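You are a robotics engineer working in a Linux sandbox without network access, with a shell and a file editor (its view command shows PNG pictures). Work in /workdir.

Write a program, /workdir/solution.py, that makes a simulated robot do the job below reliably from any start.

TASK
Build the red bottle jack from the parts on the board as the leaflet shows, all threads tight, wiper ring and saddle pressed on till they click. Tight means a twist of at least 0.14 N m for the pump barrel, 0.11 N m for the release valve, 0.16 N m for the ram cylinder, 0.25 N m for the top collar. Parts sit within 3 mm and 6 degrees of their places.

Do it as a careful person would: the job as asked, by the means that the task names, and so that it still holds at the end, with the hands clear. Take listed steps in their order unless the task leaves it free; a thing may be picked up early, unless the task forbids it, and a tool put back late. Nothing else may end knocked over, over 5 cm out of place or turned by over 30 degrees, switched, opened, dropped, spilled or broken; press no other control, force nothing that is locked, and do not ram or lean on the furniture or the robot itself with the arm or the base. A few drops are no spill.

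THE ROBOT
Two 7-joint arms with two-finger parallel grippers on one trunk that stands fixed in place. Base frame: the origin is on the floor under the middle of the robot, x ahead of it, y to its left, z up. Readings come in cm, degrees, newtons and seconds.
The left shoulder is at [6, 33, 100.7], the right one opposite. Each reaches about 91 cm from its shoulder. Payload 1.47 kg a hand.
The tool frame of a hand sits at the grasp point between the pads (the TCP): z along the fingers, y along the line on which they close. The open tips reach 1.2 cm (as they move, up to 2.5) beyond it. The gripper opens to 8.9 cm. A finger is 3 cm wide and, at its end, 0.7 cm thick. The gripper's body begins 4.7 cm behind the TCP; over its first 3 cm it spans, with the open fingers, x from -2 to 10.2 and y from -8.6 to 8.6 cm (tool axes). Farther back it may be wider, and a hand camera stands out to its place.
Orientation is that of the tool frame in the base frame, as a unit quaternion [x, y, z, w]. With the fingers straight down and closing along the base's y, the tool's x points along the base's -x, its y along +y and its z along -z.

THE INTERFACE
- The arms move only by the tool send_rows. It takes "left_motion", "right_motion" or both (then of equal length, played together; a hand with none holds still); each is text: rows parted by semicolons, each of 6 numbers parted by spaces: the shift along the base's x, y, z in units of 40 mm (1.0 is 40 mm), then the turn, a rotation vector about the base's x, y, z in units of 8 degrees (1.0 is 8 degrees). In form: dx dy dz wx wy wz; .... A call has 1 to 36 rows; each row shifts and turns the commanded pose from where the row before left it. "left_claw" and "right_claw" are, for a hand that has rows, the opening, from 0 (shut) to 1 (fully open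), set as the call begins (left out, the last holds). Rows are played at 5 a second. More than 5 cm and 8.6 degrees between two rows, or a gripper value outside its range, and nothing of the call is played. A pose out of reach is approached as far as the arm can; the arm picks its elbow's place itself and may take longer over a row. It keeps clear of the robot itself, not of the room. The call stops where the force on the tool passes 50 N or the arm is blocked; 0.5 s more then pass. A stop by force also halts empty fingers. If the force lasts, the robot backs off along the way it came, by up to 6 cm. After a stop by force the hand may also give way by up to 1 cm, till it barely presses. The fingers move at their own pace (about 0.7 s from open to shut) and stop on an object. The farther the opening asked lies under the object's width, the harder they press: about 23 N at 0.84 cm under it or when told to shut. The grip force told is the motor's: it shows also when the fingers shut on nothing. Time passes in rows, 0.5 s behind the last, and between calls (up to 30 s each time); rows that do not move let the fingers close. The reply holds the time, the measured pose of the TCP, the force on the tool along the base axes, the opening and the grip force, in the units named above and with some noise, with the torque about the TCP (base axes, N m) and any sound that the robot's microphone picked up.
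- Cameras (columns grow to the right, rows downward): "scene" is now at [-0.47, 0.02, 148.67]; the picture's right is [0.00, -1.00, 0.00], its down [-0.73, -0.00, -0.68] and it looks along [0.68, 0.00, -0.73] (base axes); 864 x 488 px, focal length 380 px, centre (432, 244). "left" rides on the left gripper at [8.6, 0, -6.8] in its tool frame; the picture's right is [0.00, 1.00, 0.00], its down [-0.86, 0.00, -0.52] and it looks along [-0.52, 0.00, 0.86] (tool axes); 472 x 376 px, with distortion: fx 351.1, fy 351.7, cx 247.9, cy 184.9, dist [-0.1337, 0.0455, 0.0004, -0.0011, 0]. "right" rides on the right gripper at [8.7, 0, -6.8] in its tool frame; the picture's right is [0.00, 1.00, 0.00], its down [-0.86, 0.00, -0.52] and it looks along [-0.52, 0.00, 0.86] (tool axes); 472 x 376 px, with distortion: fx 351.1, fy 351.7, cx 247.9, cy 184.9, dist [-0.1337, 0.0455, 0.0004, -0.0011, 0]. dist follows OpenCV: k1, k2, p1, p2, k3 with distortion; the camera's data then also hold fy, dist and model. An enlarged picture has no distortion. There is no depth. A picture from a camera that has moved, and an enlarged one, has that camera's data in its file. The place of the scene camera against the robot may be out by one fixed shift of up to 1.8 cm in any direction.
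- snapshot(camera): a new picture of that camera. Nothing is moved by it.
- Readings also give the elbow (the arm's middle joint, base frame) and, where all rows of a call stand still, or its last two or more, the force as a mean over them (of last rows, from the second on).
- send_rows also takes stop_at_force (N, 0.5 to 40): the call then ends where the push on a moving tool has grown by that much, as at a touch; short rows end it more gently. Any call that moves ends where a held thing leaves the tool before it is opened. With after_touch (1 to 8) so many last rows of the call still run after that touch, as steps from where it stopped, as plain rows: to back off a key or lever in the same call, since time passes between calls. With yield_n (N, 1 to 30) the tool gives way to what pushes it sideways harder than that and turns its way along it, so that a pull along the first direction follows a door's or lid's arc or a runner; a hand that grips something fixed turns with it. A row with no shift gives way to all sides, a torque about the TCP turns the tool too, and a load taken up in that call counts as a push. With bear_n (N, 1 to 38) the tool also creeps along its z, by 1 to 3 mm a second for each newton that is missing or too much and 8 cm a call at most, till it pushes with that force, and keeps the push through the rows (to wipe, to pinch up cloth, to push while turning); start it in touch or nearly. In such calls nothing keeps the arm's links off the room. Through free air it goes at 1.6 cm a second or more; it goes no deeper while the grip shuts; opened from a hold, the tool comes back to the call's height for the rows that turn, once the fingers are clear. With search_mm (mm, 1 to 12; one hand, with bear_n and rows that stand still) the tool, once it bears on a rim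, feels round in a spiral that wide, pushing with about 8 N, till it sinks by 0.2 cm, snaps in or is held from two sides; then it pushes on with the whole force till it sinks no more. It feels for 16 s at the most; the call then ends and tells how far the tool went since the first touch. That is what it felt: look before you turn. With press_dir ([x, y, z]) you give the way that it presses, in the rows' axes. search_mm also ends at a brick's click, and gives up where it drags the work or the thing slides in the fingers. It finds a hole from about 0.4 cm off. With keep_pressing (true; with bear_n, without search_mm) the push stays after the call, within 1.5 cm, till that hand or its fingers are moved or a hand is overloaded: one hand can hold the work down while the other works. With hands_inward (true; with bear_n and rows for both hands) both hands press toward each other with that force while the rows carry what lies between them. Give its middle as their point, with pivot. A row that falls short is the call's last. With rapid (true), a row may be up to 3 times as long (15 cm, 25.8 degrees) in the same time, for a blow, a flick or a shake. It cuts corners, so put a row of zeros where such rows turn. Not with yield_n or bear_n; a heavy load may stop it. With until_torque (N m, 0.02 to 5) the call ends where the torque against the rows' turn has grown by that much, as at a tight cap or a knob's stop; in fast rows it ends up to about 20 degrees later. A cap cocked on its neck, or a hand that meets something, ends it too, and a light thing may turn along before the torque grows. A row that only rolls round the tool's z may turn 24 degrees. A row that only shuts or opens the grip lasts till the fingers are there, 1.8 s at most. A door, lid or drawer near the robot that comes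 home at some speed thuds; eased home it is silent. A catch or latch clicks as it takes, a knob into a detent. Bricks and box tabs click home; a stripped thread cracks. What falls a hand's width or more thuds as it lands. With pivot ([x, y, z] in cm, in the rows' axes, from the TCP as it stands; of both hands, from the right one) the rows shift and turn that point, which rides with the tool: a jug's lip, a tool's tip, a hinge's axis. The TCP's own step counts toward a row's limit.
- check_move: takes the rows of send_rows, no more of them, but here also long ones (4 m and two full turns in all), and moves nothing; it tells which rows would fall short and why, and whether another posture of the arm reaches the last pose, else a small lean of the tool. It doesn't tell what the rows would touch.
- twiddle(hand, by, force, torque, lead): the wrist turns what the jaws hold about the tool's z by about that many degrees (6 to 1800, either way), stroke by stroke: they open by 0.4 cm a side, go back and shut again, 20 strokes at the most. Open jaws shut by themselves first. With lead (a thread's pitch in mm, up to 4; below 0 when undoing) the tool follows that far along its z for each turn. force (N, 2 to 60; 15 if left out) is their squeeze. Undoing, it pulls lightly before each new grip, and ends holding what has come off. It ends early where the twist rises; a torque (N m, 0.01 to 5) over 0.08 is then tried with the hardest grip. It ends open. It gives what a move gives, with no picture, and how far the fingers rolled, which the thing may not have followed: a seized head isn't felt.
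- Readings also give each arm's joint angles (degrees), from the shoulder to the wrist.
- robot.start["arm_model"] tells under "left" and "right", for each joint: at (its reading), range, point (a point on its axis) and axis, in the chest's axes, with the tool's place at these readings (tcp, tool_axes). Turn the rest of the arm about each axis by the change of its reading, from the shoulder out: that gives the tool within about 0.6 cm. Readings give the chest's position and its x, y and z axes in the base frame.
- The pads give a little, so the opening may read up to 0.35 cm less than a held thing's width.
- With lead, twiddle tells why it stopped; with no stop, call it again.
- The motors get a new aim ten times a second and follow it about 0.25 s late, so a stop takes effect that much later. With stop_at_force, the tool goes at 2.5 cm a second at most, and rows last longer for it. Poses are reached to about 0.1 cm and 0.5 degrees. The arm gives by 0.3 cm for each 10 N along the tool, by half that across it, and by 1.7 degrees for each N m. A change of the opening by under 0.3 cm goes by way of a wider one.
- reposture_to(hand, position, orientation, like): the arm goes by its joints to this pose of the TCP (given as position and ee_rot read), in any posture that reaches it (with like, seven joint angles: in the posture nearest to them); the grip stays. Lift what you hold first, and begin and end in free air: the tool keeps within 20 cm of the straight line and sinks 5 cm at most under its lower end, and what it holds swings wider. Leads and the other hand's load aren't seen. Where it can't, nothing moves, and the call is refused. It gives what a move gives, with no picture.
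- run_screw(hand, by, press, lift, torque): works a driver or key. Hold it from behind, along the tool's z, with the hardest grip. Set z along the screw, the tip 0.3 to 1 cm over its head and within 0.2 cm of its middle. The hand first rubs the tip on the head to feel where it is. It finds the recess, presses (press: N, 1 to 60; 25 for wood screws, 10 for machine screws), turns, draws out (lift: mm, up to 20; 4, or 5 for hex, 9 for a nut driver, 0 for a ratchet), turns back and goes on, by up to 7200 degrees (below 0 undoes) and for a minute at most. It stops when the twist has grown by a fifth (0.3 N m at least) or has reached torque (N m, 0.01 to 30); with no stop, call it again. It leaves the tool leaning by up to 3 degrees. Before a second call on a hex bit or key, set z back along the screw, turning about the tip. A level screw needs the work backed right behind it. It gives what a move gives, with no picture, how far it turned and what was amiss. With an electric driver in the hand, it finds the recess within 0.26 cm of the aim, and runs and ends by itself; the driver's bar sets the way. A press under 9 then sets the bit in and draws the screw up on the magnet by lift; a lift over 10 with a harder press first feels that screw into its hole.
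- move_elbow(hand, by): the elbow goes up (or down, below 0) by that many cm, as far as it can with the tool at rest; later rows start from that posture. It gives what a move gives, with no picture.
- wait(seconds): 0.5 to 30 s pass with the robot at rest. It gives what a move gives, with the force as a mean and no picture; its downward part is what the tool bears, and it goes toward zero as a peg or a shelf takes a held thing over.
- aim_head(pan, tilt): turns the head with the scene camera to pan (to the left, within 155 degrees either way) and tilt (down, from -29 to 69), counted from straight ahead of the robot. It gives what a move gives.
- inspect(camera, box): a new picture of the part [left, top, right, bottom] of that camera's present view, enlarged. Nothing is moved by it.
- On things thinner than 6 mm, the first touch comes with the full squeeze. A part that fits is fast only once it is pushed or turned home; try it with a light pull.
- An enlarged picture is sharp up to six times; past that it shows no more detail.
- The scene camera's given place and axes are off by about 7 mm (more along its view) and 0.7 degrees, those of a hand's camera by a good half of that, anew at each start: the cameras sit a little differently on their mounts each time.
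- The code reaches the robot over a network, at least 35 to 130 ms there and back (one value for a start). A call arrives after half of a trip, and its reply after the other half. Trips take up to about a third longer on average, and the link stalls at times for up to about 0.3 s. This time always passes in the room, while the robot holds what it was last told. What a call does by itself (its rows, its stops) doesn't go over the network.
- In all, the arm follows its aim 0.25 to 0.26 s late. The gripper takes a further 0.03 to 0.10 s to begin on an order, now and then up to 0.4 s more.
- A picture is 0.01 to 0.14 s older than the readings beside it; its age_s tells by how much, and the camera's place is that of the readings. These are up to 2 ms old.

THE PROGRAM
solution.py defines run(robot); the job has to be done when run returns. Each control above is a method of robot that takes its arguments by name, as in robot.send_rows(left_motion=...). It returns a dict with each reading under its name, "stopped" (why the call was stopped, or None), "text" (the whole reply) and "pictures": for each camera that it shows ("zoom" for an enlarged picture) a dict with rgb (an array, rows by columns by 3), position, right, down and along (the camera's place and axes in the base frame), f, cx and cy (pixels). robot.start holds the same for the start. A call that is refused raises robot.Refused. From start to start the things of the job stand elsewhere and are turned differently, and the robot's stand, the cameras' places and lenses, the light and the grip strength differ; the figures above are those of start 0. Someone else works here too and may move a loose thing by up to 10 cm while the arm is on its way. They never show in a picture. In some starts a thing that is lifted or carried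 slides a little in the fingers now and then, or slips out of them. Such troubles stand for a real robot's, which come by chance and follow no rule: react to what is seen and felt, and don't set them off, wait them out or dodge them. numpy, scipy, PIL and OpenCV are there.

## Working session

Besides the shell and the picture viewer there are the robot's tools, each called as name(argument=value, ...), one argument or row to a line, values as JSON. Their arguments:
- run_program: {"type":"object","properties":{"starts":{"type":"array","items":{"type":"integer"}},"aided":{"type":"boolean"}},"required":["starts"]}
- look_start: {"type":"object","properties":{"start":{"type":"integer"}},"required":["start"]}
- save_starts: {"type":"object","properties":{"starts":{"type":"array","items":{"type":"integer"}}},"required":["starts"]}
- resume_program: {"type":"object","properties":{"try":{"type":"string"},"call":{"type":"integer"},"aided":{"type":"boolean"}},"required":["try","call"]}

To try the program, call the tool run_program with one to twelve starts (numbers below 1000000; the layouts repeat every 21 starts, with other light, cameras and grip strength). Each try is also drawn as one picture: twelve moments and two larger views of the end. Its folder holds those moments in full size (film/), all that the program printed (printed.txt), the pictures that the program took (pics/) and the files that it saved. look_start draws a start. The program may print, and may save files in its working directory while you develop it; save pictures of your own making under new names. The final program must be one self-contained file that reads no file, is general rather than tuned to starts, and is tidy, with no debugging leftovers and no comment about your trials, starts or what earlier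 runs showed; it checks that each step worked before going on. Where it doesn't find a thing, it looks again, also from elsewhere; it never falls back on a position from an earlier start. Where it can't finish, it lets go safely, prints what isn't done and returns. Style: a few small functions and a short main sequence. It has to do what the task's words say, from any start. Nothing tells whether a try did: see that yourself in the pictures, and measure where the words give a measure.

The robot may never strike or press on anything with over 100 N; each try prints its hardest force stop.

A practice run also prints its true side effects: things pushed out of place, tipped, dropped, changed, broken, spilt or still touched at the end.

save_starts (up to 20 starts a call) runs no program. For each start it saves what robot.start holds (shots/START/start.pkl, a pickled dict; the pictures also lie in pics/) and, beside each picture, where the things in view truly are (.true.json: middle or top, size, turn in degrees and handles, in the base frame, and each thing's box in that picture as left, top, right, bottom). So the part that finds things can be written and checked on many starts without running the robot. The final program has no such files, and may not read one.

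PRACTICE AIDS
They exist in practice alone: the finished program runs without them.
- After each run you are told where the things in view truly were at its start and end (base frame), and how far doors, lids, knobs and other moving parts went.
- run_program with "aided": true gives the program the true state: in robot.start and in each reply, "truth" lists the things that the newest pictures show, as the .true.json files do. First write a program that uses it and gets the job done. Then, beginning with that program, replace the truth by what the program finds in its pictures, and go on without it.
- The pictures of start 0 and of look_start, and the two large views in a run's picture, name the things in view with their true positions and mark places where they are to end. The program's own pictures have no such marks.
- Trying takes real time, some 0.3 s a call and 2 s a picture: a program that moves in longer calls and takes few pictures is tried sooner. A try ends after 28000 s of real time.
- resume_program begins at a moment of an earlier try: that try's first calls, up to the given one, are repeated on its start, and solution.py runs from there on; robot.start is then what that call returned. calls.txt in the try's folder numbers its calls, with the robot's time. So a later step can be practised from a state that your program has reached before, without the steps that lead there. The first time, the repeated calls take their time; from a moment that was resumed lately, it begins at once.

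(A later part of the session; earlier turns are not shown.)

```bash
cd /workdir; cat dev/src/j_work.py
```

```text
# ---------------------------------------------------------------- handling the parts

DOWNWARD = [0, 0, -1]
LEAD, SHORTEST_THREAD = 0.15, 900
HOVER, EMPTY = 2.2, 0.25


def clear_of(part, pose, tool, width):
    """The tool pose, drawn up between its own pads till they are above the part."""
    away = unit(UP - tool[2, 1] * tool[:3, 1])
    depth = (carry(pose, part.skin) @ away).max() - (carry(tool, hand_balls(width)[:8, :3]) @ away).min()
    return shift(*away * (depth + 1.2)) @ tool


def take(site, move):
    """Grip a part, after a last look at it from just above."""
    part, arm, pose, tip = move.part, move.arm, move.start, (0, 0, tip_reach(move.width))
    arm.width = move.width
    arm.rest(opening=arm.width + PLAY)
    travel(site, arm, clear_of(part, pose, pose @ move.grip, arm.width))
    arm.rest()
    if not part.is_engaged(pose):
        views = site.close_ups(carry(pose, part.skin))
        score, pose = match(part, pose, views, site.solids(part), (0.3, 0.2, 0.15, 0.1, 0.1), LEVEL)
        note('take', part, pose, views, score, (pose - move.start)[:3, 3])  # DEV
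        if score < 0.55 or length(part.middle(pose) - part.middle(move.start)) > 0.4:
            raise Trouble(f'the {part.name} is no longer where it was')
    pose = shift(*part.middle(pose) - part.middle(move.start)) @ move.start
    goal = pose @ move.grip
    if arm.settle(clear_of(part, pose, goal, arm.width), tip, 0.1) or arm.feel(goal, 5, 0.3) or arm.settle(goal, tip):
        trace('  touched', (arm.pose - goal)[:3, 3], arm.force)  # DEV
        if length((arm.pose - goal)[:3, 3]) > 0.2:
            site.clutter = ndimage.minimum_filter(site.clutter, (3, 3, 1)) - 0.1
            raise Trouble(f'the fingers met something beside the {part.name}')
    arm.held = inverse(move.grip)
    close_fingers(site, arm, part)
    trace('  shut', arm.opening, arm.force, arm.reading('finger_force'))  # DEV


def holds(arm):
    return abs(arm.opening - arm.width + 0.1) < 0.35


def check_grip(arm):
    if not holds(arm):
        raise Trouble(f'the {arm.part.name} is not in the fingers as it should be')


def ease(arm):
    """Give way to a sideways push, which could shift the board or cock a part."""
    for _ in range(4):
        if length(arm.force[:2]) > 3.5:
            trace('   ease', arm.force)  # DEV
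            arm.send(arm.rows(shift(*np.outer(arm.force[:2], (0, 0.015))) @ arm.pose))


def close_fingers(site, arm, part):
    arm.rest(opening=0)
    if not holds(arm):
        arm.rest(2, opening=max(arm.width, arm.opening) + PLAY)
        raise Trouble(f'the fingers did not close on the {part.name}')
    arm.part = part
    del site.poses[part]
    ease(arm)


def open_fingers(site, arm):
    site.poses[arm.part], arm.part = arm.pose @ arm.held, None
    arm.rest(opening=max(arm.width, arm.opening) + PLAY)


def let_go(site, arm):
    clear = clear_of(arm.part, arm.pose @ arm.held, arm.pose, arm.width)
    open_fingers(site, arm)
    arm.go(clear, step=1.5)


def measure_grip(site, arm):
    """See how the part sits between the pads: it may have slid or swung."""
    arm.rest()
    part, tool, before, others = arm.part, arm.pose, arm.pose @ arm.held, site.solids()
    freedom = np.array([np.r_[tool[:3, 0], 0, 0, 0], np.r_[tool[:3, 2], 0, 0, 0], np.r_[0, 0, 0, tool[:3, 1]]])
    views = site.close_ups(carry(raised(before, -0.7), part.skin), margin=2)
    aside, down = grid((-0.7, 0, 0.7), np.arange(-0.8, 2.5, 0.4))
    slid = shift(*np.outer(unit(np.cross(UP, tool[:3, 1])), aside) - np.outer(UP, down)) @ before
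    pads = tool @ shift(0, 0, tip_reach(arm.width) - 0.6)
    tipped = pads @ turn(y=np.arange(-45, 46, 5)) @ inverse(pads) @ before
    options = [(0.28, before)]
    for guess, count in [*itertools.product(slid, (2, 3)), *itertools.product(tipped, (3,))]:
        share, pose = fit(part.pieces, guess, views, others, (0.4, 0.3, 0.2, 0.1, 0.1), part.spacing, freedom[:count])
        has_moved = length(carry(pose - before, part.skin)).max() > 0.2
        options.append((share - 0.02 * has_moved - 0.06 * (count - 2), pose if has_moved else before))
    share, pose = best(options)  # DEV
    note('held', part, pose, views, share, (pose - before)[:3, 3], rotation_vector(inverse(tool) @ pose @ inverse(arm.held))[1])  # DEV
    arm.held = inverse(tool) @ best(options)[1]


def bring(site, arm, pose):
    """Carry the held part to a pose in free air and measure the grip there; go again if the part has swung far aside."""
    for _ in range(3):
        travel(site, arm, pose @ inverse(arm.held))
        measure_grip(site, arm)
        if length(carry(arm.pose @ arm.held - pose, arm.part.ends)[:, :2]).max() < 1.2:
            return
    raise Trouble(f'the {arm.part.name} swings in the fingers')


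def put_down(site, arm, pose):
    bring(site, arm, raised(pose, HOVER))
    if not arm.feel(raised(pose @ inverse(arm.held), 0.5), 4, 0.3):
        arm.feel(raised(pose @ inverse(arm.held), -0.3), 2.5, 0.08)
    trace('  put', (arm.pose @ arm.held - pose)[:3, 3], arm.force, true(site, arm.part))  # DEV


def insert(site, arm, goal):
    """Bring the held part over its seat and lower it in, feeling its way past each rim."""
    part, heights, bottom = arm.part, arm.part.heights, max(goal[2, 3], arm.part.heights.free)

    def tool_at(height):
        return raised(goal, max(height, bottom) - goal[2, 3]) @ inverse(arm.held)

    bring(site, arm, raised(goal, heights.clear + HOVER - goal[2, 3]))
    check_grip(arm)
    if awkwardness(site, arm, part, arm.width, tool_at(bottom + 0.15)[None], 0)[0] == np.inf:
        raise Trouble(f'the {part.name} has slid too far in the fingers')
    for rim in sorted({heights.clear, heights.entry}, reverse=True):
        touched = (arm.feel(tool_at(rim + 0.3), 4, 0.3) or arm.settle(tool_at(rim + 0.3), arm.held[:3, 3], 0.05)
                   or arm.feel(tool_at(rim - 0.5), 3, 0.1))
        trace('  entered', touched, arm.foot, arm.force)  # DEV
        if (touched or part.twist) and rim - 0.2 < arm.foot[2] < rim + 0.7:
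            arm.rest(10, bear_n=6, press_dir=DOWNWARD, search_mm=3)
            trace('  searched', arm.foot, arm.force, extra(arm.reply))  # DEV
        check_grip(arm)
        if arm.foot[2] > max(rim - 0.1, bottom + 0.3):
            raise Trouble(f'the {part.name} does not go in')
    if arm.foot[2] > bottom + 0.15 and arm.feel(tool_at(bottom), 6, 0.25) and arm.foot[2] > bottom + 0.3 and not part.clicks:
        arm.rest(10, bear_n=8, press_dir=DOWNWARD, search_mm=2)
        trace('  pushed', arm.foot, arm.force, extra(arm.reply))  # DEV
    trace('  lowered', arm.foot, arm.force, '' if part.clicks else true(site, part))  # DEV
    if arm.foot[2] > max(bottom + 0.6, heights.clear - 4):
        raise Trouble(f'the {part.name} sticks on its way in')
    ease(arm)


def arc(pose, centre, angle, step=8):
    return swung(pose, centre, np.linspace(0, angle, 2 + int(abs(angle) / step)))


def turned_since(start, pose):
    """How far a pose is turned clockwise from the start of a stroke."""
    return wrap(heading((start @ inverse(pose))[:3, 0]) - 110) + 110


def twist(arm, centre):
    """The torque with which the work resists a clockwise turn about an upright axis, as a mean of some readings."""
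    readings = []
    for _ in range(5):
        arm.rest(2)
        readings.append(arm.reading('torque')[2] + np.cross(arm.pose[:3, 3] - centre, arm.force)[2] / 100)
    return np.mean(readings)


def tighten(arm, centre, room):
    """Turn on in small steps, as far as there is room, and tell whether the twist rises well past what is asked."""
    step, twists = 3 if arm.part.round else 1.5, [0]
    while len(twists) <= min(12, 1 + room / step) and max(twists) < arm.part.twist + 0.07:
        arm.send(arm.rows(arc(arm.pose, centre, -step, 2)))
        twists.append(twist(arm, centre))
    trace('   tighten', np.array(twists[1:]), arm.force)  # DEV
    return max(twists) > arm.part.twist + 0.07 or sum(sorted(twists)[-3:]) / 3 > arm.part.twist + 0.035


def turn_back(site, arm, centre, start):
    """Open the fingers, swing back to the start of a stroke, over the top of a wing, and grip again."""
    part = arm.part
    height = max(part.heights.seated, part.heights.free - LEAD * site.turned[part] / 360)
    start = raised(start, height - (start @ arm.held)[2, 3])
    (open_fingers if part.round else let_go)(site, arm)
    way = arc(raised(arm.pose, 0.3), centre, turned_since(start, arm.pose))
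    above = raised(start, way[0, 2, 3] - start[2, 3])
    if arm.send(arm.rows(np.vstack([[arm.pose], way]))) or arm.settle(above, within=0.1) or arm.settle(start):
        raise Trouble(f'the hand met something beside the {part.name}')
    close_fingers(site, arm, part)


def is_caught(arm):
    """Whether the held part resists a light pull."""
    before, pull = arm.pose, 6 if arm.part.twist else 3
    for _ in range(30):
        arm.send(arm.rows(raised(before, np.r_[0, [0.1] * 5])))
        caught = arm.force[2] < -pull
        if caught or (arm.pose - before)[2, 3] > 0.4:
            break
    trace('  pull', caught, (arm.pose - before)[2, 3], arm.force, _)  # DEV
    arm.feel(before, 3, 0.1)
    return caught


def screw(site, arm, only_start):
    """Turn the held part down its thread, stroke by stroke, or only till the thread has it; tell whether it got tight.

    A weak grip cannot keep up the twist at rest. Then it has to be reached in motion, stroke after stroke."""
    part, centre, stalls = arm.part, arm.part.seat(0)[:3, 3], 0
    centred = shift(*(centre - arm.foot)[:2]) @ arm.pose
    lowest = raised(swung(centred, centre, np.arange(0, 360, SPIN)), part.heights.seated - arm.foot[2])
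    on, back = best_strokes(part, awkwardness(site, arm, part, arm.width, lowest, 0.5).clip(max=20))[1][0]
    for count, stroke in enumerate([on] + [on + back] * (2000 // (on + back))):
        before = arm.pose
        stopped = arm.send(arm.rows(arc(before, centre, -stroke)), bear_n=6, press_dir=DOWNWARD, until_torque=part.twist)
        gained = turned_since(before, arm.pose)
        site.turned[part] += gained
        stalls = stalls + 1 if stopped and gained < 45 else 0
        trace('  stroke', stroke, site.turned[part], bool(stopped), arm.foot, arm.opening, arm.force, true(site, part) if stopped or count == 0 else '')  # DEV
        check_grip(arm)
        if stopped and (tighten(arm, centre, stroke - gained) or stalls > 1):
            if site.turned[part] > SHORTEST_THREAD:
                return True
            site.shunned.append(arm.pose)
            raise Trouble(f'the {part.name} binds before the end of its thread')
        if count == 0 and not is_caught(arm):
            site.misses[part] += 1
            return False
        site.caught.add(part)
        if only_start:
            return False
        turn_back(site, arm, centre, swung(centred, centre, back))
    raise Trouble(f'the fingers slide round the {part.name}')


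def has_clicked(site):
    return 'snap' in site.sounds or 'click' in site.sounds


def has_sprung(site, part):
    """Whether a catch was heard to spring open. The wiper ring's is light, and a push on the ram can undo it."""
    heard = [sound for sound in site.sounds if sound in ('snap', 'click', 'pop')]
    return 'pop' in (heard[-1:] if part is WIPER_RING else heard)


def press(site, arm):
    """Press the held part on, harder and harder; tell whether it clicked."""
    for force in (5, 8, 11):
        if not has_clicked(site):
            arm.rest(8, bear_n=force, press_dir=DOWNWARD)
            trace('  press', force, arm.foot, arm.force, extra(arm.reply))  # DEV
    site.misses[arm.part] += not has_clicked(site)
    return has_clicked(site)


def rise(site, arm):
    """Raise the held part out of its holder or its seat. If it stays in its seat, its thread has it after all."""
    part, pose = arm.part, arm.pose @ arm.held
    deep = part.is_over_seat(pose) * (part.heights.clear - pose[2, 3])
    if arm.feel(raised(arm.pose, max(2.6, deep + 0.6)), 10, 0.5):
        if part.twist and holds(arm) and length(part.middle(pose)[:2] - (0, part.y)) < 0.35 and pose[2, 2] < 0:
            site.caught.add(part)
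            arm.held = inverse(arm.pose) @ part.seat(part.heights.free, heading(pose[:3, 0]))
        raise Trouble(f'the {part.name} does not come up')
    site.caught.discard(part)
    site.turned[part] = 0


def carry_out(site, move):
    """Take a part, and fit it or put it down as planned; tell whether any thread or catch that it has took hold."""
    part, arm, engaged = move.part, move.arm, move.part.is_engaged(move.start)
    trace(part.name, arm.name, 'pitch', np.degrees(np.arctan2(-move.grip[0, 2], -move.grip[2, 2])), 'w', move.width, move.cost, move.final, 't', DEV['t'], 'call', DEV['calls'])  # DEV
    take(site, move)
    caught = engaged and is_caught(arm)
    if not (engaged if part.clicks else caught):
        rise(site, arm)
        check_grip(arm)
        (insert if move.final else put_down)(site, arm, move.goal)
    if move.final and part.twist:
        poor_grip = angle_between(arm.pose[:3, 2], -UP) > 35 or length((move.grip @ arm.held)[:3, 3]) > 0.3
        fast = screw(site, arm, only_start=poor_grip and not caught)
    else:
        fast = move.final and (caught or not part.clicks or press(site, arm))
    let_go(site, arm)
    park(site, arm)
    return fast


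def lower_and_let_go(site, arm):
    """Set the held part down on whatever is under it."""
    arm.feel(arm.within_reach(raised(arm.pose, BENCH - arm.pose[2, 3])), 3)
    with contextlib.suppress(Trouble):
        let_go(site, arm)


def set_aside(site, arm):
    """Put the held part down on a free spot, unless its thread has caught it."""
    measure_grip(site, arm)
    if not arm.part.is_engaged(arm.pose @ arm.held):
        rise(site, arm)
        put_down(site, arm, easiest_rest(site, arm))
    let_go(site, arm)


def withdraw(site, move):
    """After a mishap, put down what is still held and take the hand away."""
    part, arm = move.part, move.arm
    arm.rest(2)
    if arm.part and arm.opening > EMPTY:
        with contextlib.suppress(Trouble, site.robot.Refused):
            set_aside(site, arm)
        arm.rest(2)
    if arm.part and arm.opening > EMPTY:
        lower_and_let_go(site, arm)
    elif arm.part:
        print(f'The {part.name} slipped out of the fingers.')
        arm.part, pose = None, arm.pose @ arm.held
        site.poses[part] = part.seat(part.heights.entry) if part.is_over_seat(pose) else move.start
    arm.feel(arm.within_reach(raised(arm.pose, 4)), 7, 0.5)
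    park(site, arm)


def attempt(site, part):
    """Make one move toward fitting a part; tell whether it is then home. One that does not take hold may be upside down."""
    locate(site, part)
    move = plan(site, part)
    try:
        fast = carry_out(site, move)
    except (Trouble, site.robot.Refused) as trouble:
        print(f'Trying again, as {trouble}.')
        trace('TROUBLE', trouble, 'call', DEV['calls'])  # DEV
        site.shunned.append((move.goal if move.arm.part else move.start) @ move.grip)
        withdraw(site, move)
        fast = move.final and not part.fastens and part.is_over_seat(site.poses[part])
    if fast and is_seated(site, part):
        return True
    if has_board_moved(site):
        survey(site)
    if move.part is not part:
        locate(site, move.part)
    if part.reversible and site.misses[part] > part.clicks:
        site.poses[part], site.misses[part] = part.reversed(part.seat(part.heights.seated)), 0
    return False


def build(site):
    """Fit the parts in the leaflet's order, going back to any that has sprung loose."""
    tries = Counter()
    while len(site.fitted) < len(PARTS):
        part = PARTS[len(site.fitted)]
        if not tries[part]: save_state(site, PARTS.index(part))  # DEV
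        tries[part] += 1
        if tries[part] > 9:
            raise Trouble(f'the {part.name} could not be fitted')
        site.sounds.clear()
        if attempt(site, part):
            print(f'The {part.name} is fitted.')
            site.fitted.append(part)
            site.shunned.clear()
        if part.clicks and has_sprung(site, part):
            print('A catch has sprung open.')
            site.fitted = [part for part in site.fitted if not part.clicks]


def stand_back(site):
    """Lower whatever is still held till it touches, let it go, and take the hands away."""
    for arm in site.arms:
        with contextlib.suppress(Trouble, site.robot.Refused):
            if arm.part:
                lower_and_let_go(site, arm)
            if site.faces_board:
                park(site, arm)


def run(robot):
    robot = Spy(robot)  # DEV
    site = Site(robot)
    DEV['site'] = site  # DEV
    for _ in range(3):
        try:
            if not site.faces_board:
                face_board(site)
            survey(site)
            build(site)
            print('The jack is built.')
            trace('END', DEV['t'], len(site.fitted), usage())  # DEV
            return
        except (Trouble, robot.Refused) as trouble:
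            print(f'Held up, as {trouble}.')
            trace('HELD UP', traceback.format_exc())  # DEV
            stand_back(site)
            site.shunned.clear()
    print('Not fitted:', ', '.join(part.name for part in PARTS if part not in site.fitted))
```

```bash
cd /workdir; cat runs/033_start233/trace.txt | cut -c1-260 | head -120
```

```text
board score 0.96
calibration 4573 9885 0.28 [-0.19 0.04 0.42 0.06 0. 0.39 0.44 0.6 -0.56 0.14 0.09 -0.2 0.59 0.75 1.78 -0.7 -0.08 -0.12]
board 0.64 [-0.16 -0.23 -0.39]
board 0.64 [-0.16 -0.23 -0.39]
board ERR [-0.05 -0.03 -0. ] 21
leaflet 0.58 [-2.59 52.91]
 #1 examine slr 1.33 tilt 0.0
 #2 examine slr 1.12 tilt 18.35
 #3 around slrrrr 1.18 tilt 17.44
 #4 examine slr 0.91 tilt 0.0
 #5 examine slr 1.2 tilt 180.0
 #6 examine slr 1.17 tilt 0.0
 #7 examine slr 1.19 tilt 180.0
 #8 examine slr 1.31 tilt 180.0
 #9 examine slr 1.24 tilt 90.0
 #10 around slrrrr 1.29 tilt 90.0
 #11 examine slr 1.13 tilt 0.0
 #12 examine slr 1.13 tilt 0.0
 #13 examine slr 1.22 tilt 0.0
STATE 0 call 177 t 222.7 cpu 67s rss 432MB
 #14 still slr 1.23 tilt 90.0
check valve right pitch -105.0 w 1.48 5.29 False t 222.7 call 180
 #15 take slr 1.23 [-0.01 -0.02 0. ] tilt 90.0
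 shut 1.47 [ 0.3 -0.2 -0.5] 25.1
 #16 held slr 0.62 [0. 0. 0.] -0.0 tilt 89.97
 put [-0.04 0.02 -0.04] [-0.6 0.5 -0.7] 
 board check 0.63 [-0.04 0.01] 0.02
 #17 still slr 1.28 tilt 90.0
check valve right pitch 40.0 w 1.48 6.75 True t 298.0 call 218
 #18 take slr 1.22 [0.06 0.09 0. ] tilt 89.8
 shut 1.47 [ 0.3 0.6 -0.2] 24.6
 #19 held slr 0.5 [-0.64 0.38 0.06] 0.0 tilt 0.17
TROUBLE the check valve has slid too far in the fingers call 240
 #20 held slr 0.52 [0. 0. 0.] 0.0 tilt 0.13
 board check 0.63 [-0.04 0.01] 0.02
 #21 still slr 0.52 tilt 0.0
 #22 examine slr 0.53 tilt 0.0
 #23 around slrlll 0.61 tilt 20.81
 #24 tipped slrlll 0.56 tilt 20.82
calibration 4834 10344 0.28 [ 0.06 -0.02 0.03 -0.05 -0.06 -0.06 -0.01 0.01 0.02 0.04 0.01 0.01 -0.02 0. 0.06 -0. 0. 0. ]
board 0.63 [-0.02 0.01 -0.03]
board 0.63 [-0.02 0.01 -0.02]
board ERR [-0.05 -0.04 0.01] 21
leaflet 0.58 [-2.57 52.88]
 #25 examine slr 1.34 tilt 180.0
 #26 examine slr 1.15 tilt 17.21
 #27 around slrrrr 1.19 tilt 16.79
 #28 examine slr 0.9 tilt 0.0
 #29 examine slr 1.19 tilt 180.0
 #30 examine slr 1.19 tilt 0.0
 #31 examine slr 1.21 tilt 180.0
 #32 examine slr 1.29 tilt 180.0
 #33 examine slr 0.6 tilt 180.0
 #34 around slrlll 0.76 tilt 4.0
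 #35 examine slr 0.48 tilt 0.0
 #36 around slrlll 0.47 tilt 0.0
 #37 tipped slrlll 0.46 tilt 0.0
 #38 examine slr 0.45 tilt 0.0
 #39 around slrlll 0.57 tilt 152.92
 #40 tipped slrlll 0.57 tilt 149.54
 #41 examine slr 1.13 tilt 0.0
 #42 examine slr 1.14 tilt 0.0
 #43 examine slr 1.22 tilt 0.0
 #44 still slr 0.5 tilt 0.0
 #45 examine slr 0.51 tilt 0.0
 #46 around slrlll 0.84 tilt 0.0
HELD UP Traceback (most recent call last): File "solution.py", line 1844, in run build(site) ~~~~~^^^^^^ File "solution.py", line 1816, in build if attempt(site, part): ~~~~~~~^^^^^^^^^^^^ File "solution.py", line 1786, in attempt move = plan(site, part) File 
calibration 4636 10130 0.28 [-0.04 0.02 -0. 0.03 0.04 0.05 -0.01 0.02 0. 0.03 -0. 0. 0.03 -0. -0. -0. -0.02 0.01]
board 0.63 [-0.01 0.01 -0.02]
board 0.63 [-0. 0.01 -0.02]
board ERR [-0.05 -0.04 0.02] 21
leaflet 0.58 [-2.57 52.88]
 #47 examine slr 1.36 tilt 180.0
 #48 examine slr 1.13 tilt 17.68
 #49 around slrrrr 1.18 tilt 17.1
 #50 examine slr 0.9 tilt 0.0
 #51 examine slr 1.19 tilt 180.0
 #52 examine slr 1.17 tilt 0.0
 #53 examine slr 1.21 tilt 0.0
 #54 examine slr 1.29 tilt 180.0
 #55 examine slr 0.58 tilt 180.0
 #56 around slrlll 0.82 tilt 180.0
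 #57 examine slr 0.47 tilt 0.0
 #58 around slrlll 0.45 tilt 0.0
 #59 tipped slrlll 0.44 tilt 0.0
 #60 examine slr 0.65 tilt 0.0
 #61 around slrlll 0.54 tilt 147.1
 #62 tipped slrlll 0.51 tilt 147.93
 #63 examine slr 1.15 tilt 0.0
 #64 examine slr 1.16 tilt 0.0
 #65 examine slr 1.24 tilt 0.0
STATE 0 call 744 t 976.3 cpu 248s rss 462MB
 #66 still slr 0.5 tilt 0.0
 #67 examine slr 0.5 tilt 0.0
 #68 around slrlll 0.82 tilt 0.0
HELD UP Traceback (most recent call last): File "solution.py", line 1844, in run build(site) ~~~~~^^^^^^ File "solution.py", line 1816, in build if attempt(site, part): ~~~~~~~^^^^^^^^^^^^ File "solution.py", line 1786, in attempt move = plan(site, part) File 
calibration 4751 10168 0.29 [ 0.06 -0.01 0.02 -0.01 -0.07 0.01 0.01 0. -0.02 -0.02 0.01 -0.02 0.04 0.01 0.03 0.01 -0.03 0.02]
board 0.63 [-0.02 0.01 -0.01]
board 0.63 [-0.03 0.01 -0. ]
board ERR [-0.04 -0.04 0.01] 21
leaflet 0.59 [-2.61 52.88]
 #69 examine slr 1.36 tilt 180.0
 #70 examine slr 1.14 tilt 17.42
 #71 around slrrrr 1.18 tilt 17.09
 #72 examine slr 0.89 tilt 0.0
 #73 examine slr 1.2 tilt 0.0
 #74 examine slr 1.19 tilt 0.0
 #75 examine slr 1.21 tilt 180.0
 #76 examine slr 1.3 tilt 180.0
 #77 examine slr 0.58 tilt 0.0
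 #78 around slrlll 0.8 tilt 3.67
 #79 examine slr 0.61 tilt 0.0
 #80 around slrlll 0.61 tilt 149.04
 #81 tipped slrlll 0.58 tilt 147.73
 #82 examine slr 0.48 tilt 0.0
 #83 around slrlll 0.46 tilt 0.0
 #84 tipped slrlll 0.45 tilt 0.0
 #85 examine slr 1.14 tilt 0.0
 #86 examine slr 1.15 tilt 0.0
 #87 examine slr 1.21 tilt 0.0
```

```bash
cd /workdir; cat dev/src/h_plan.py dev/src/i_look.py
```

```text
# ---------------------------------------------------------------- planning

PLAY = 0.9
SPIN = 15
SPINS = turn(z=np.arange(0, 360, SPIN))
DETOUR, BLOCKED = 3.0, 1e4
ABOVE_ALL = 17.0
ON_PAD = np.array([(-1.25, 0.25), (-1.05, 0.45), (-0.65, 0.25), (0, 0.25), (0.65, 0.25),
                   (1.25, 0.15), (1.25, 0.35), (1.25, 0.7), (1.25, 1.3)])
Move = namedtuple('Move', 'cost part arm grip width start goal final')


def pinches(part, frame, half, width, pitches):
    """Tool poses that close along a frame's y on a stretch of its z, with their width and a cost for how little they hold."""
    tip, balls = tip_reach(width), hand_balls(width)
    depths = [depth for depth in (0.35, 0.55, 0.8, 1.2, 1.8, 2.6, 4, 6, 8) if 0.25 * half < depth < 2 * half]
    side, pitch, spot, depth = grid((-1, 1), pitches, range(len(ON_PAD)), depths)
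    poses = shift(0, 0, half - depth) @ turn(y=side * pitch) @ FINGERS_DOWN @ shift(-side * ON_PAD[spot, 0], 0, ON_PAD[spot, 1] - tip)
    x, _, z = np.moveaxis(carry(inverse(poses), np.outer(np.linspace(-half, half, 41), UP)), -1, 0)
    held = 2 * half * ramp(np.minimum(1.5 - np.abs(x), 2 - np.abs(z - tip + 2)), 0, 0.3).mean(1)
    room = distance(part.pieces, carry(frame @ poses, balls[:, :3]), 6.0) - balls[:, 3] + np.where(balls[:, 2] > -6, 0.02, -0.4)
    good = (held > 0.25) & (room.min(1) > 0)
    return frame @ poses[good], np.full(good.sum(), width), 0.8 / held[good] + 0.1 * np.abs(ON_PAD[spot[good], 0])


@cache
def grips(part):
    """All pinches of a part: across its handle, or at a cost by the edges of its wing or by its two ends."""
    handle, pitches = part.handle, np.r_[0:60:10, 60:181:15, 80, 85]
    kinds = [pinches(part, handle.pose, handle.half[2], part.width, pitches)]
    if not part.round:
        kinds.append(pinches(part, handle.pose @ turn(z=90), handle.half[2], 2 * handle.size[0], pitches))
    if part.width < part.height < 7:
        kinds.append(pinches(part, shift(0, 0, part.height / 2) @ turn(x=90), 0.4, part.height, (0, 90)))
    poses, widths, loose = map(np.concatenate, zip(*kinds))
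    return poses, widths, loose + 2 * (widths != part.width)


def crowding(site, arm, poses, balls, without=None, margin=0.0):
    """For each tool pose, a cost for how little room the arm has there. Only loose clutter may be brushed."""
    if len(poses) > 2000:
        return np.concatenate([crowding(site, arm, half, balls, without, margin) for half in np.array_split(poses, 2)])
    forearm = np.linspace(*arm.posture(poses)[:2], 6, axis=1)
    centres, radii = np.hstack([carry(poses, balls[:, :3]), forearm]), np.r_[balls[:, 3], [5.5] * 6]
    wanted = np.r_[0.15 + 0.045 * length(balls[:, [0, 2]] - [0, 2.5]), [2.0] * 6]
    room, loose = site.clearance(centres, radii, arm, without, 1.8 + np.max(margin))
    tight = ((wanted + margin) / room.clip(1e-3)).max(1).clip(max=8)
    return np.where((room > 0.4 * wanted).all(1), tight ** 2 + tight + 7 * (wanted + 0.1 - loose).max(1).clip(0), BLOCKED)


def awkwardness(site, arm, part, width, poses, lift=3.0):
    """The cost of holding a part with the tool at each pose and lifting it; infinite where that can't be done."""
    lean, balls = angle_between(poses[..., :3, 2], -UP), hand_balls(width, PLAY)
    cost = np.where(lean < 105, (lean / 65) ** 2, np.inf)
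    for some in (balls[:16:5], balls[16::9]):
        room = distance(site.solids(part), carry(poses[cost < np.inf], some[:, :3]), some[:, 3].max() + 0.1) - some[:, 3]
        cost[cost < np.inf] += np.where(room.min(1) > 0.05, 0, np.inf)
    for height in (0, lift):
        cost[cost < np.inf] += arm.strain(raised(poses[cost < np.inf], height)) / 2
    cost[cost < np.inf] += crowding(site, arm, poses[cost < np.inf], balls, part)
    for failed in site.shunned:
        cost += 5 * np.exp(-length((poses - failed)[..., 3]) / 1.5 - np.abs(poses - failed)[..., :3].max((-1, -2)) / 0.5)
    return np.where(cost < BLOCKED, cost, np.inf)


def best_strokes(part, cost):
    """From a grip's cost at each spin: the cost of the best stroke through each, and how far it goes on and back."""
    on, back = (np.maximum.accumulate([np.roll(cost, way * step, -1) for step in range(15)]) for way in (1, -1))
    spans = [(a, b) for a in range(2, 15) for b in range(15 - a) if part.round or (a + b) * SPIN == 180]
    total = np.array([1.5 * np.maximum(on[a], back[b]) + 13 / (a + b) + 3 / a - 1.2 for a, b in spans])
    return total.min(0), SPIN * np.array(spans)[total.argmin(0)]


class Station:
    """A place for a part: for each arm and grip, the cost of holding it there and its pose with the best spin."""

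    def __init__(self, site, part, pose, seat=False, wanted=True, drops=(0,)):
        self.site, self.part, self.seat = site, part, seat
        tools, widths, loose = grips(part)
        poses = np.vstack([raised(pose, drop) @ SPINS for drop in (part.drops if seat else drops)])
        lift = part.heights.clear + 0.6 - pose[2, 3] if seat else 3.0
        costs = np.full((len(site.arms), len(tools), len(poses)), np.inf)
        for arm, cost, useful in zip(site.arms, costs, np.broadcast_to(wanted, costs.shape[:2])):
            for width in set(widths):
                chosen = useful & (widths == width)
                cost[chosen] = awkwardness(site, arm, part, width, poses @ tools[chosen, None], lift)
        if seat and part.twist:
            costs = best_strokes(part, costs)[0]
        costs += (2 if seat else 5) * (poses[:, 2, 3] - pose[2, 3])
        if not part.round:
            costs[..., SPIN * np.arange(len(poses)) % 180 > 0] = np.inf
        lever = np.abs(carry(tools, [UP])[:, 0, 2] - part.height / 2) * length(pose[:2, 2])
        self.cost, self.poses = costs.min(-1) + loose / 2 + (lever / 2.5) ** 2, poses[costs.argmin(-1)]

    def move_to(self, goal):
        total, (tools, widths, _) = self.cost + goal.cost, grips(self.part)
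        arm, grip = np.unravel_index(total.argmin(), total.shape)
        return Move(total[arm, grip], self.part, self.site.arms[arm], tools[grip], widths[grip],
                    self.poses[arm, grip], goal.poses[arm, grip], goal.seat)


def rests(site, part):
    """Poses in which the part could be put down on free spots of the board, to be gripped anew."""
    around = [solid for solid in site.solids(part) if solid not in (BOARD, BENCH_TOP)]
    x, y = grid(np.arange(-10, 4.5), np.arange(-25, 26))
    for turned in [np.eye(4), *turn(z=np.arange(0, 360, 45)) @ turn(x=90)]:
        turned = turned @ shift(0, 0, -part.height / 2)
        poses = shift(x, y, -carry(turned, part.skin)[:, 2].min()) @ turned
        from_edge = (BOARD.half - np.abs(BOARD.local(part.middle(poses))))[:, :2].min(1)
        room = np.minimum(distance(around, carry(poses, part.skin), 5.0).min(1), from_edge - part.width / 2)
        for quarter in range(-2, 2):
            here = room * (y // 14 == quarter)
            if here.max() > 0.9:
                yield poses[here.argmax()]


def easiest_rest(site, arm):
    """Where to put the held part down, with the grip as it is."""
    poses = np.reshape([rest @ SPINS for rest in rests(site, arm.part)], (-1, 4, 4))
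    cost = awkwardness(site, arm, arm.part, arm.width, poses @ inverse(arm.held))
    if not np.isfinite(cost).any():
        raise Trouble(f'there is no room to put the {arm.part.name} down')
    return poses[cost.argmin()]


def way_to_seat(site, part, pose):
    """The cheapest way to bring a part to its seat, with up to two new grips, as (-cost, its first move)."""
    if part.is_engaged(pose):
        start = seat = Station(site, part, part.seat(pose[2, 3], heading(pose[:3, 0])), seat=True)
    else:
        start = Station(site, part, pose)
        seat = Station(site, part, part.seat(part.heights.seated if part.twist else part.heights.free), seat=True)
    direct = start.move_to(seat)
    options = [(-direct.cost, direct)]
    if direct.cost > start.cost.min() + seat.cost.min() + DETOUR + 1:
        wanted = (start.cost < start.cost.min() + 6) | (seat.cost < seat.cost.min() + 6)
        stations = [Station(site, part, rest, False, wanted, (0,) if rest[2, 2] > 0.5 else (0, 0.6)) for rest in rests(site, part)]
        last = [DETOUR + station.move_to(seat).cost for station in stations]
        for station, at_once in zip(stations, last):
            move = start.move_to(station)
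            later = min(DETOUR + station.move_to(other).cost + cost for other, cost in zip(stations, last))
            options.append((-move.cost - min(at_once, later), move))
    way_to_seat.last = start.cost.min(), seat.cost.min(), direct.cost, -best(options)[0]  # DEV
    return best(options)


def ways_to_make_room(site, part):
    """Moves that set aside a loose neighbour of the part or of its seat, each with the cost of all that follows."""
    busy = np.array([part.middle(site.poses[part]), part.seat(0)[:3, 3]])
    for other, pose in site.poses.items():
        is_loose = other not in (part, *site.fitted) and not other.is_engaged(pose)
        if is_loose and length(busy - other.middle(pose)).min() < 6 + other.height:
            cleared = copy.copy(site)
            cleared.poses = {kept: site.poses[kept] for kept in site.poses if kept is not other}
            score, start = way_to_seat(cleared, part, site.poses[part])[0], Station(site, other, pose)
            for rest in rests(site, other):
                if abs(rest[2, 2] - pose[2, 2]) < 0.6 and length(busy - other.middle(rest)).min() > 7 + other.height:
                    move = start.move_to(Station(site, other, rest, wanted=start.cost < start.cost.min() + 3))
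                    yield score - move.cost - DETOUR, move


def plan(site, part):
    """The next move toward fitting a part. If that is very awkward, room is made, or a plain part goes in end for end."""
    options = [way_to_seat(site, part, site.poses[part])]
    plan.last = way_to_seat.last  # DEV
    if best(options)[0] < -16:
        options += ways_to_make_room(site, part)
    if best(options)[0] < -30 and part.reversible and not part.fastens:
        score, move = way_to_seat(site, part, part.reversed(site.poses[part]))
        options.append((score - 12, move))
    score, move = best(options)
    if score == -np.inf:
        raise Trouble(f'there is no room to take the {part.name} and fit it')
    return move


def moving_balls(arm):
    """Spheres that cover a hand and its load."""
    load = carry(arm.held, arm.part.skin[::2]) if arm.part else np.zeros((0, 3))
    return np.vstack([hand_balls(round(arm.opening, 1)), np.c_[load, np.zeros(len(load))]])


def risks(site, arm, poses):
    """For each step of a way, a cost for what it passes closely and how it strains the arm. Only its ends need be tight."""
    steps = np.arange(1, len(poses))
    margin = np.minimum(0.6 * np.minimum(steps, steps[::-1] - 1), 2)[:, None]
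    near = crowding(site, arm, poses[1:], moving_balls(arm), margin=margin)
    return (near - 1.2).clip(0) + 0.5 * arm.strain(poses[1:]).clip(max=60) + 0.1


def righted(pose, share):
    """The tool pose with a share of its lean taken away."""
    return shift(*pose[:3, 3]) @ turn(*-share * lean_to(-pose[:3, 2])) @ shift(*-pose[:3, 3]) @ pose


def route(site, arm, goal):
    """Poses from here to the goal: up as far as is needed, across, and down, or else round what is in the way."""
    def way(stops):
        poses = np.array([arm.pose, *arm.within_reach(arm.path([arm.pose, *stops, goal]))[1:-1], goal])
        return -risks(site, arm, poses).sum(), stops, poses

    ends, dice = (arm.pose, goal), np.random.default_rng(0)
    heights = max(end[2, 3] for end in ends) + np.array([-40, -22, -15, -8, -3, 0, 2, 4, 7, 11, 16, 22])
    found = best(way([raised(end, max(0, height - end[2, 3])) for end in ends]) for height in heights)
    for attempt in range(300):
        if attempt > 2 * (-found[0] - 8):
            break
        stops, which = list(found[1]), attempt % 2
        if attempt % 4 < 2:
            stops[which] = shift(*dice.normal(0, 9, 2), dice.uniform(1, 25)) @ righted(ends[which], dice.uniform(-0.3, 1))
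        else:
            stops[which] = shift(*dice.normal(0, 2, 3)) @ righted(stops[which], dice.normal(0, 0.2))
        found = best([found, way(stops)])
    if found[0] < -25: trace('  ROUTE', -found[0], attempt)  # DEV
    return found[2]


def travel(site, arm, goal, anyhow=False):
    """Go to a pose by the best route, warily where it runs low or close to something."""
    poses = route(site, arm, goal)
    risk = risks(site, arm, poses)
    if (risk.max() > BLOCKED / 2 and not anyhow) or not arm.can_follow(poses):
        raise Trouble(f'the {arm.name} arm finds no way to its goal')
    low = carry(poses[1:], moving_balls(arm)[:, :3])[..., 2].min(1) < ABOVE_ALL
    rising = unit(np.diff(poses[:, :3, 3], axis=0))[:, 2] > 0.9
    arm.follow(poses, (low & ~rising) | (risk > 30))


def park(site, arm):
    """Take an empty hand to its parking pose, and untwist the arm if it has got into an odd posture."""
    goal = arm.parking_pose(np.zeros(3))
    try:
        travel(site, arm, goal, anyhow=True)
    except Trouble:
        trace('PARK TROUBLE', DEV['calls'])  # DEV
        arm.feel(arm.within_reach(raised(arm.pose, max(0, 32 - arm.pose[2, 3]))), 7, 0.5)
        if not arm.reposture(goal):
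            raise
    if arm.parked_joints is None:
        arm.parked_joints = arm.reading('joint angles')
    if np.abs(arm.reading('joint angles') - arm.parked_joints).max() > 75:
        arm.reposture(goal)
    arm.rest(opening=OPEN)


# ---------------------------------------------------------------- looking

TOUR = ((-7, 27, -110, 0), (8, 26, -40, 12), (-5, 27, 10, 25), (4, 25, 80, 12),
        (-8, 16, 140, 0), (6, 9, 50, 20), (-6, 8, -20, 28), (2, 6, -100, 8))
SURE, LIKELY = 0.85, 0.68
EASIEST_FIRST = [PARTS[number] for number in (6, 8, 7, 9, 3, 5, 4, 0, 10, 2, 1)]


def face_board(site):
    """Take the hands out of the head's view, find the board and turn the head to it."""
    head = site.finders['scene']
    for arm in site.arms:
        ahead = np.r_[(head.eye + 88 * head.pose[:3, 2])[:2], arm.shoulder[2] - 14]
        arm.go(raised(arm.pose, max(0, arm.shoulder[2] + 18 - arm.pose[2, 3])), arm.parking_pose(ahead))
    pan, tilt = site.robot.start['head pan, tilt']
    for aside in (0, 30, -30, 70, -70):
        site.robot.aim_head(pan=pan + aside, tilt=tilt)
        head = site.snapshot('scene')
        board = find_board([head, site.snapshot('left'), site.snapshot('right')])
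        if board is not None:
            way = carry(board, [[-2, 0, 0]])[0] - head.eye
            site.robot.aim_head(pan=float(heading(way)), tilt=float(angle_between(way, UP) - 90))
            site.finders['scene'] = View('scene', site.robot.snapshot(camera='scene')['pictures']['scene'])
            site.reframe(board)
            site.faces_board = True
            return
    raise Trouble('the board is not in sight')


def point_camera(site, arm, target, roll, least_lean, least_reach):
    """Aim a hand's camera at a point from high above the work; tell whether the arm could."""
    bearing = heading(target - arm.shoulder)
    lean, reach = grid(np.arange(least_lean, 60, 3), np.arange(least_reach, 56, 2))
    poses = viewing_pose(target, np.outer(lean, carry(turn(z=bearing), [[0, -1, 0]])), bearing + roll, reach)
    poses = poses[(poses[:, 2, 3] > 20) & (arm.strain(poses) < 0.3)]
    for pose in poses[crowding(site, arm, poses, hand_balls(OPEN), margin=2) < 2][:1]:
        with contextlib.suppress(Trouble):
            travel(site, arm, pose)
            arm.rest()
            return True
    trace('  no vantage', arm.name, target, roll, len(poses))  # DEV
    return False


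def tour(site):
    """Pictures of the whole work area from many sides."""
    views = []
    for arm in site.arms:
        park(site, arm)
    for y, cameras in ((22, ['scene']), (-22, ['scene']), (0, ['scene', 'left', 'right'])):
        views += site.close_ups(np.transpose(grid((-18, 17), (y - 17, y + 17), (BENCH, 4))), cameras, margin=0)
    near = [arm for arm in site.arms if length(arm.shoulder[:2]) < 84]
    for side in (1, -1):
        arm = max(near or site.arms, key=lambda arm: arm.side * side)
        for x, y, roll, lean in TOUR:
            if point_camera(site, arm, np.array([x, y * side, 0]), roll * side, lean, 38):
                views.append(site.snapshot(arm.name))
        park(site, arm)
    return views


def look_around(site, points):
    """Enlarged pictures of some points from above, by the nearer hand, from three sides."""
    middle, views = points.mean(0), []
    arm = min(site.arms, key=lambda arm: length(arm.shoulder - middle))
    for roll, lean in ((-100, 10), (0, 15), (100, 10)):
        if point_camera(site, arm, middle, roll, lean, 26):
            views += site.close_ups(points, [arm.name])
    park(site, arm)
    return views


def fit_board(views, others):
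    """The board's exact pose, from the edges of the base and the holders."""
    board = np.eye(4)
    for _ in range(2):
        share, board = best(fit([*BASE, BOARD], guess, views, others, (1, 0.7, 0.5, 0.3, 0.3, 0.2), 1, UPRIGHT)
                            for guess in shift(*grid((-1.5, 0, 1.5), (-1.5, 0, 1.5), (-0.7, 0.7))) @ board)
        trace('board', share, board[:3, 3])  # DEV
    if share < 0.5:
        raise Trouble('the base of the jack is not in sight')
    return fit([*BASE, *HOLDERS, BOARD], board, views, others, (0.3, 0.2, 0.2, 0.1, 0.1, 0.1), 0.5, UPRIGHT)[1]


def has_board_moved(site):
    views = site.close_ups(np.transpose(grid((-18, 17), (-17, 17), (BENCH, 4))), margin=0)
    share, board = fit([*BASE, *HOLDERS, BOARD], np.eye(4), views, site.jack(), (0.6, 0.4, 0.3, 0.2, 0.2, 0.2), 0.5, LEVEL)
    trace('  board check', share, board[:2, 3], heading(board[:3, 0]))  # DEV
    return share < 0.5 or length(board[:2, 3]) > 0.2


def take_bearings(site, views):
    """From a tour: the cameras' true mounts, the board's exact pose and colour, and the leaflet's place."""
    for camera, error in calibrate(views).items():
        site.mounts[camera] = site.mounts[camera] @ error
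    for view in views:
        view.pose = site.from_robot @ view.given @ site.mounts[view.camera]
    site.reframe(fit_board(views, site.jack()), views)
    trace('board ERR', (site.from_robot @ true_board(start_number()))[:3, 3], len(views))  # DEV
    top = np.transpose(grid(np.arange(-12, 6, 1.5), np.arange(-27, 28, 1.5), 0))
    for camera in site.mounts:
        colours = np.vstack([sample(view.rgb, view.pixels(top[view.shows(top)])) for view in views if view.camera == camera])
        site.board_colours[camera] = np.log(np.median(colours, axis=0) + 12).astype('f4')
    for view in views:
        view.board_colour = site.board_colours[view.camera]
    share, leaflet = best(fit(LEAFLET, shift(x, y), views, [], (2, 2, 1, 0.5, 0.3, 0.2), 1, LEVEL)
                          for x in (-4, -1) for y in range(50, 61, 3))
    trace('leaflet', share, leaflet[:2, 3])  # DEV
    if share > 0.4:
        site.leaflet = [solid.at(leaflet) for solid in LEAFLET]


def recognise(site, part, guesses, views):
    """The best (score, pose) that the guesses lead to, or a look-alike of it. A part on its thread is the right way up."""
    others = site.solids(part)
    found = best(refine(part, guess, views, others) for guess in guesses)
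    rivals = [guess for guess in part.look_alikes(found[1]) if part not in site.caught or guess[2, 2] > 0]
    return best([found, *[refine(part, guess, views, others) for guess in rivals]])


def examine(site, part, guesses):
    """Look closely at a place where the part may be, from more sides if in doubt; gives the best (score, pose)."""
    points = carry(guesses[0], part.skin)
    views = site.close_ups(points)
    score, pose = recognise(site, part, guesses, views)
    note('examine', part, pose, views, score)  # DEV
    if score < SURE or abs(pose[2, 2]) < 0.999:
        views += look_around(site, points)
        score, pose = recognise(site, part, [*guesses, *pose @ shift(0, 0, (-0.3, 0, 0.3))], views)
        note('around', part, pose, views, score)  # DEV
    if score < LIKELY:
        leans = turn(*grid((-24, -12, 0, 12, 24), (-24, -12, 0, 12, 24)))
        tipped = np.vstack([shift(*end) @ leans @ shift(*-end) @ pose for end in carry(pose, part.ends)])
        rough = [match(part, guess, views, (), (0.6, 0.4, 0.2)) for guess in tipped]
        score, pose = recognise(site, part, [pose, best(rough)[1]], views)
        note('tipped', part, pose, views, score)  # DEV
    return score, pose


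def find_parts(site, views):
    """Find all the loose parts anew in the pictures of a tour, and map what else lies about."""
    former, site.poses = site.poses, {part: site.poses[part] for part in site.fitted}
    volume, places = colour_volume(views), resting_places(VICE + site.leaflet)
    matches = {}
    for part in EASIEST_FIRST:
        if part not in site.fitted:
            matches[part] = list(distinct(part, search(part, views, volume, places, site.solids())))
            site.poses[part] = matches[part][0]
    for part, poses in matches.items():
        seen = []
        while poses and len(seen) < 3 and not any(score > SURE for score, _ in seen):
            near = [length(part.middle(pose) - part.middle(poses[0])) < 1.5 for pose in poses]
            seen.append(examine(site, part, list(itertools.compress(poses, near))))
            poses = list(itertools.compress(poses, np.logical_not(near)))
        site.poses[part] = right_way_round(part, best(seen)[1], former.get(part))
    site.map_clutter(views)


def survey(site):
    views = tour(site)
    take_bearings(site, views)
    find_parts(site, views)


def is_still_there(site, part):
    """Look again at a loose part, and note any small shift."""
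    views = site.close_ups(carry(site.poses[part], part.skin))
    score, pose = recognise(site, part, [site.poses[part]], views)
    note('still', part, pose, views, score)  # DEV
    if score > LIKELY and length(carry(pose, part.ends) - carry(site.poses[part], part.ends)).max() < 0.25:
        return True
    score, pose = examine(site, part, [site.poses[part]])
    if score > LIKELY:
        site.poses[part] = pose
    return score > LIKELY


def locate(site, part):
    """Make sure of a part's place; if it has gone from there, search the bench."""
    for _ in range(3):
        if part in site.poses and is_still_there(site, part):
            return
        print(f'Looking for the {part.name}.')
        survey(site)
    raise Trouble(f'the {part.name} is nowhere to be seen')


def is_seated(site, part):
    """Look at a part that was let go at its seat: note where it is now, and tell whether it is home."""
    left_at = site.poses[part]
    home = part.seat(part.heights.seated, heading(left_at[:3, 0]))
    guesses = raised(home, np.arange(0, max(left_at[2, 3] - home[2, 3], 0) + 0.7, 0.3))
    points, others, views = carry(home, part.skin), site.solids(part), []
    for look, freedom in ((site.close_ups, UPRIGHT), (partial(look_around, site), np.eye(6))):
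        views += look(points)
        score, pose = best(match(part, guess, views, others, (0.2, 0.15, 0.1), freedom, doubt=2) for guess in guesses)
        note('seated', part, pose, views, score, (pose - home)[:3, 3])  # DEV
        if score > LIKELY and length(carry(pose - home, part.ends))[1] < 0.25:
            site.poses[part] = home
            return True
    site.poses[part] = pose
    if score < LIKELY:
        del site.poses[part]
    return False
```

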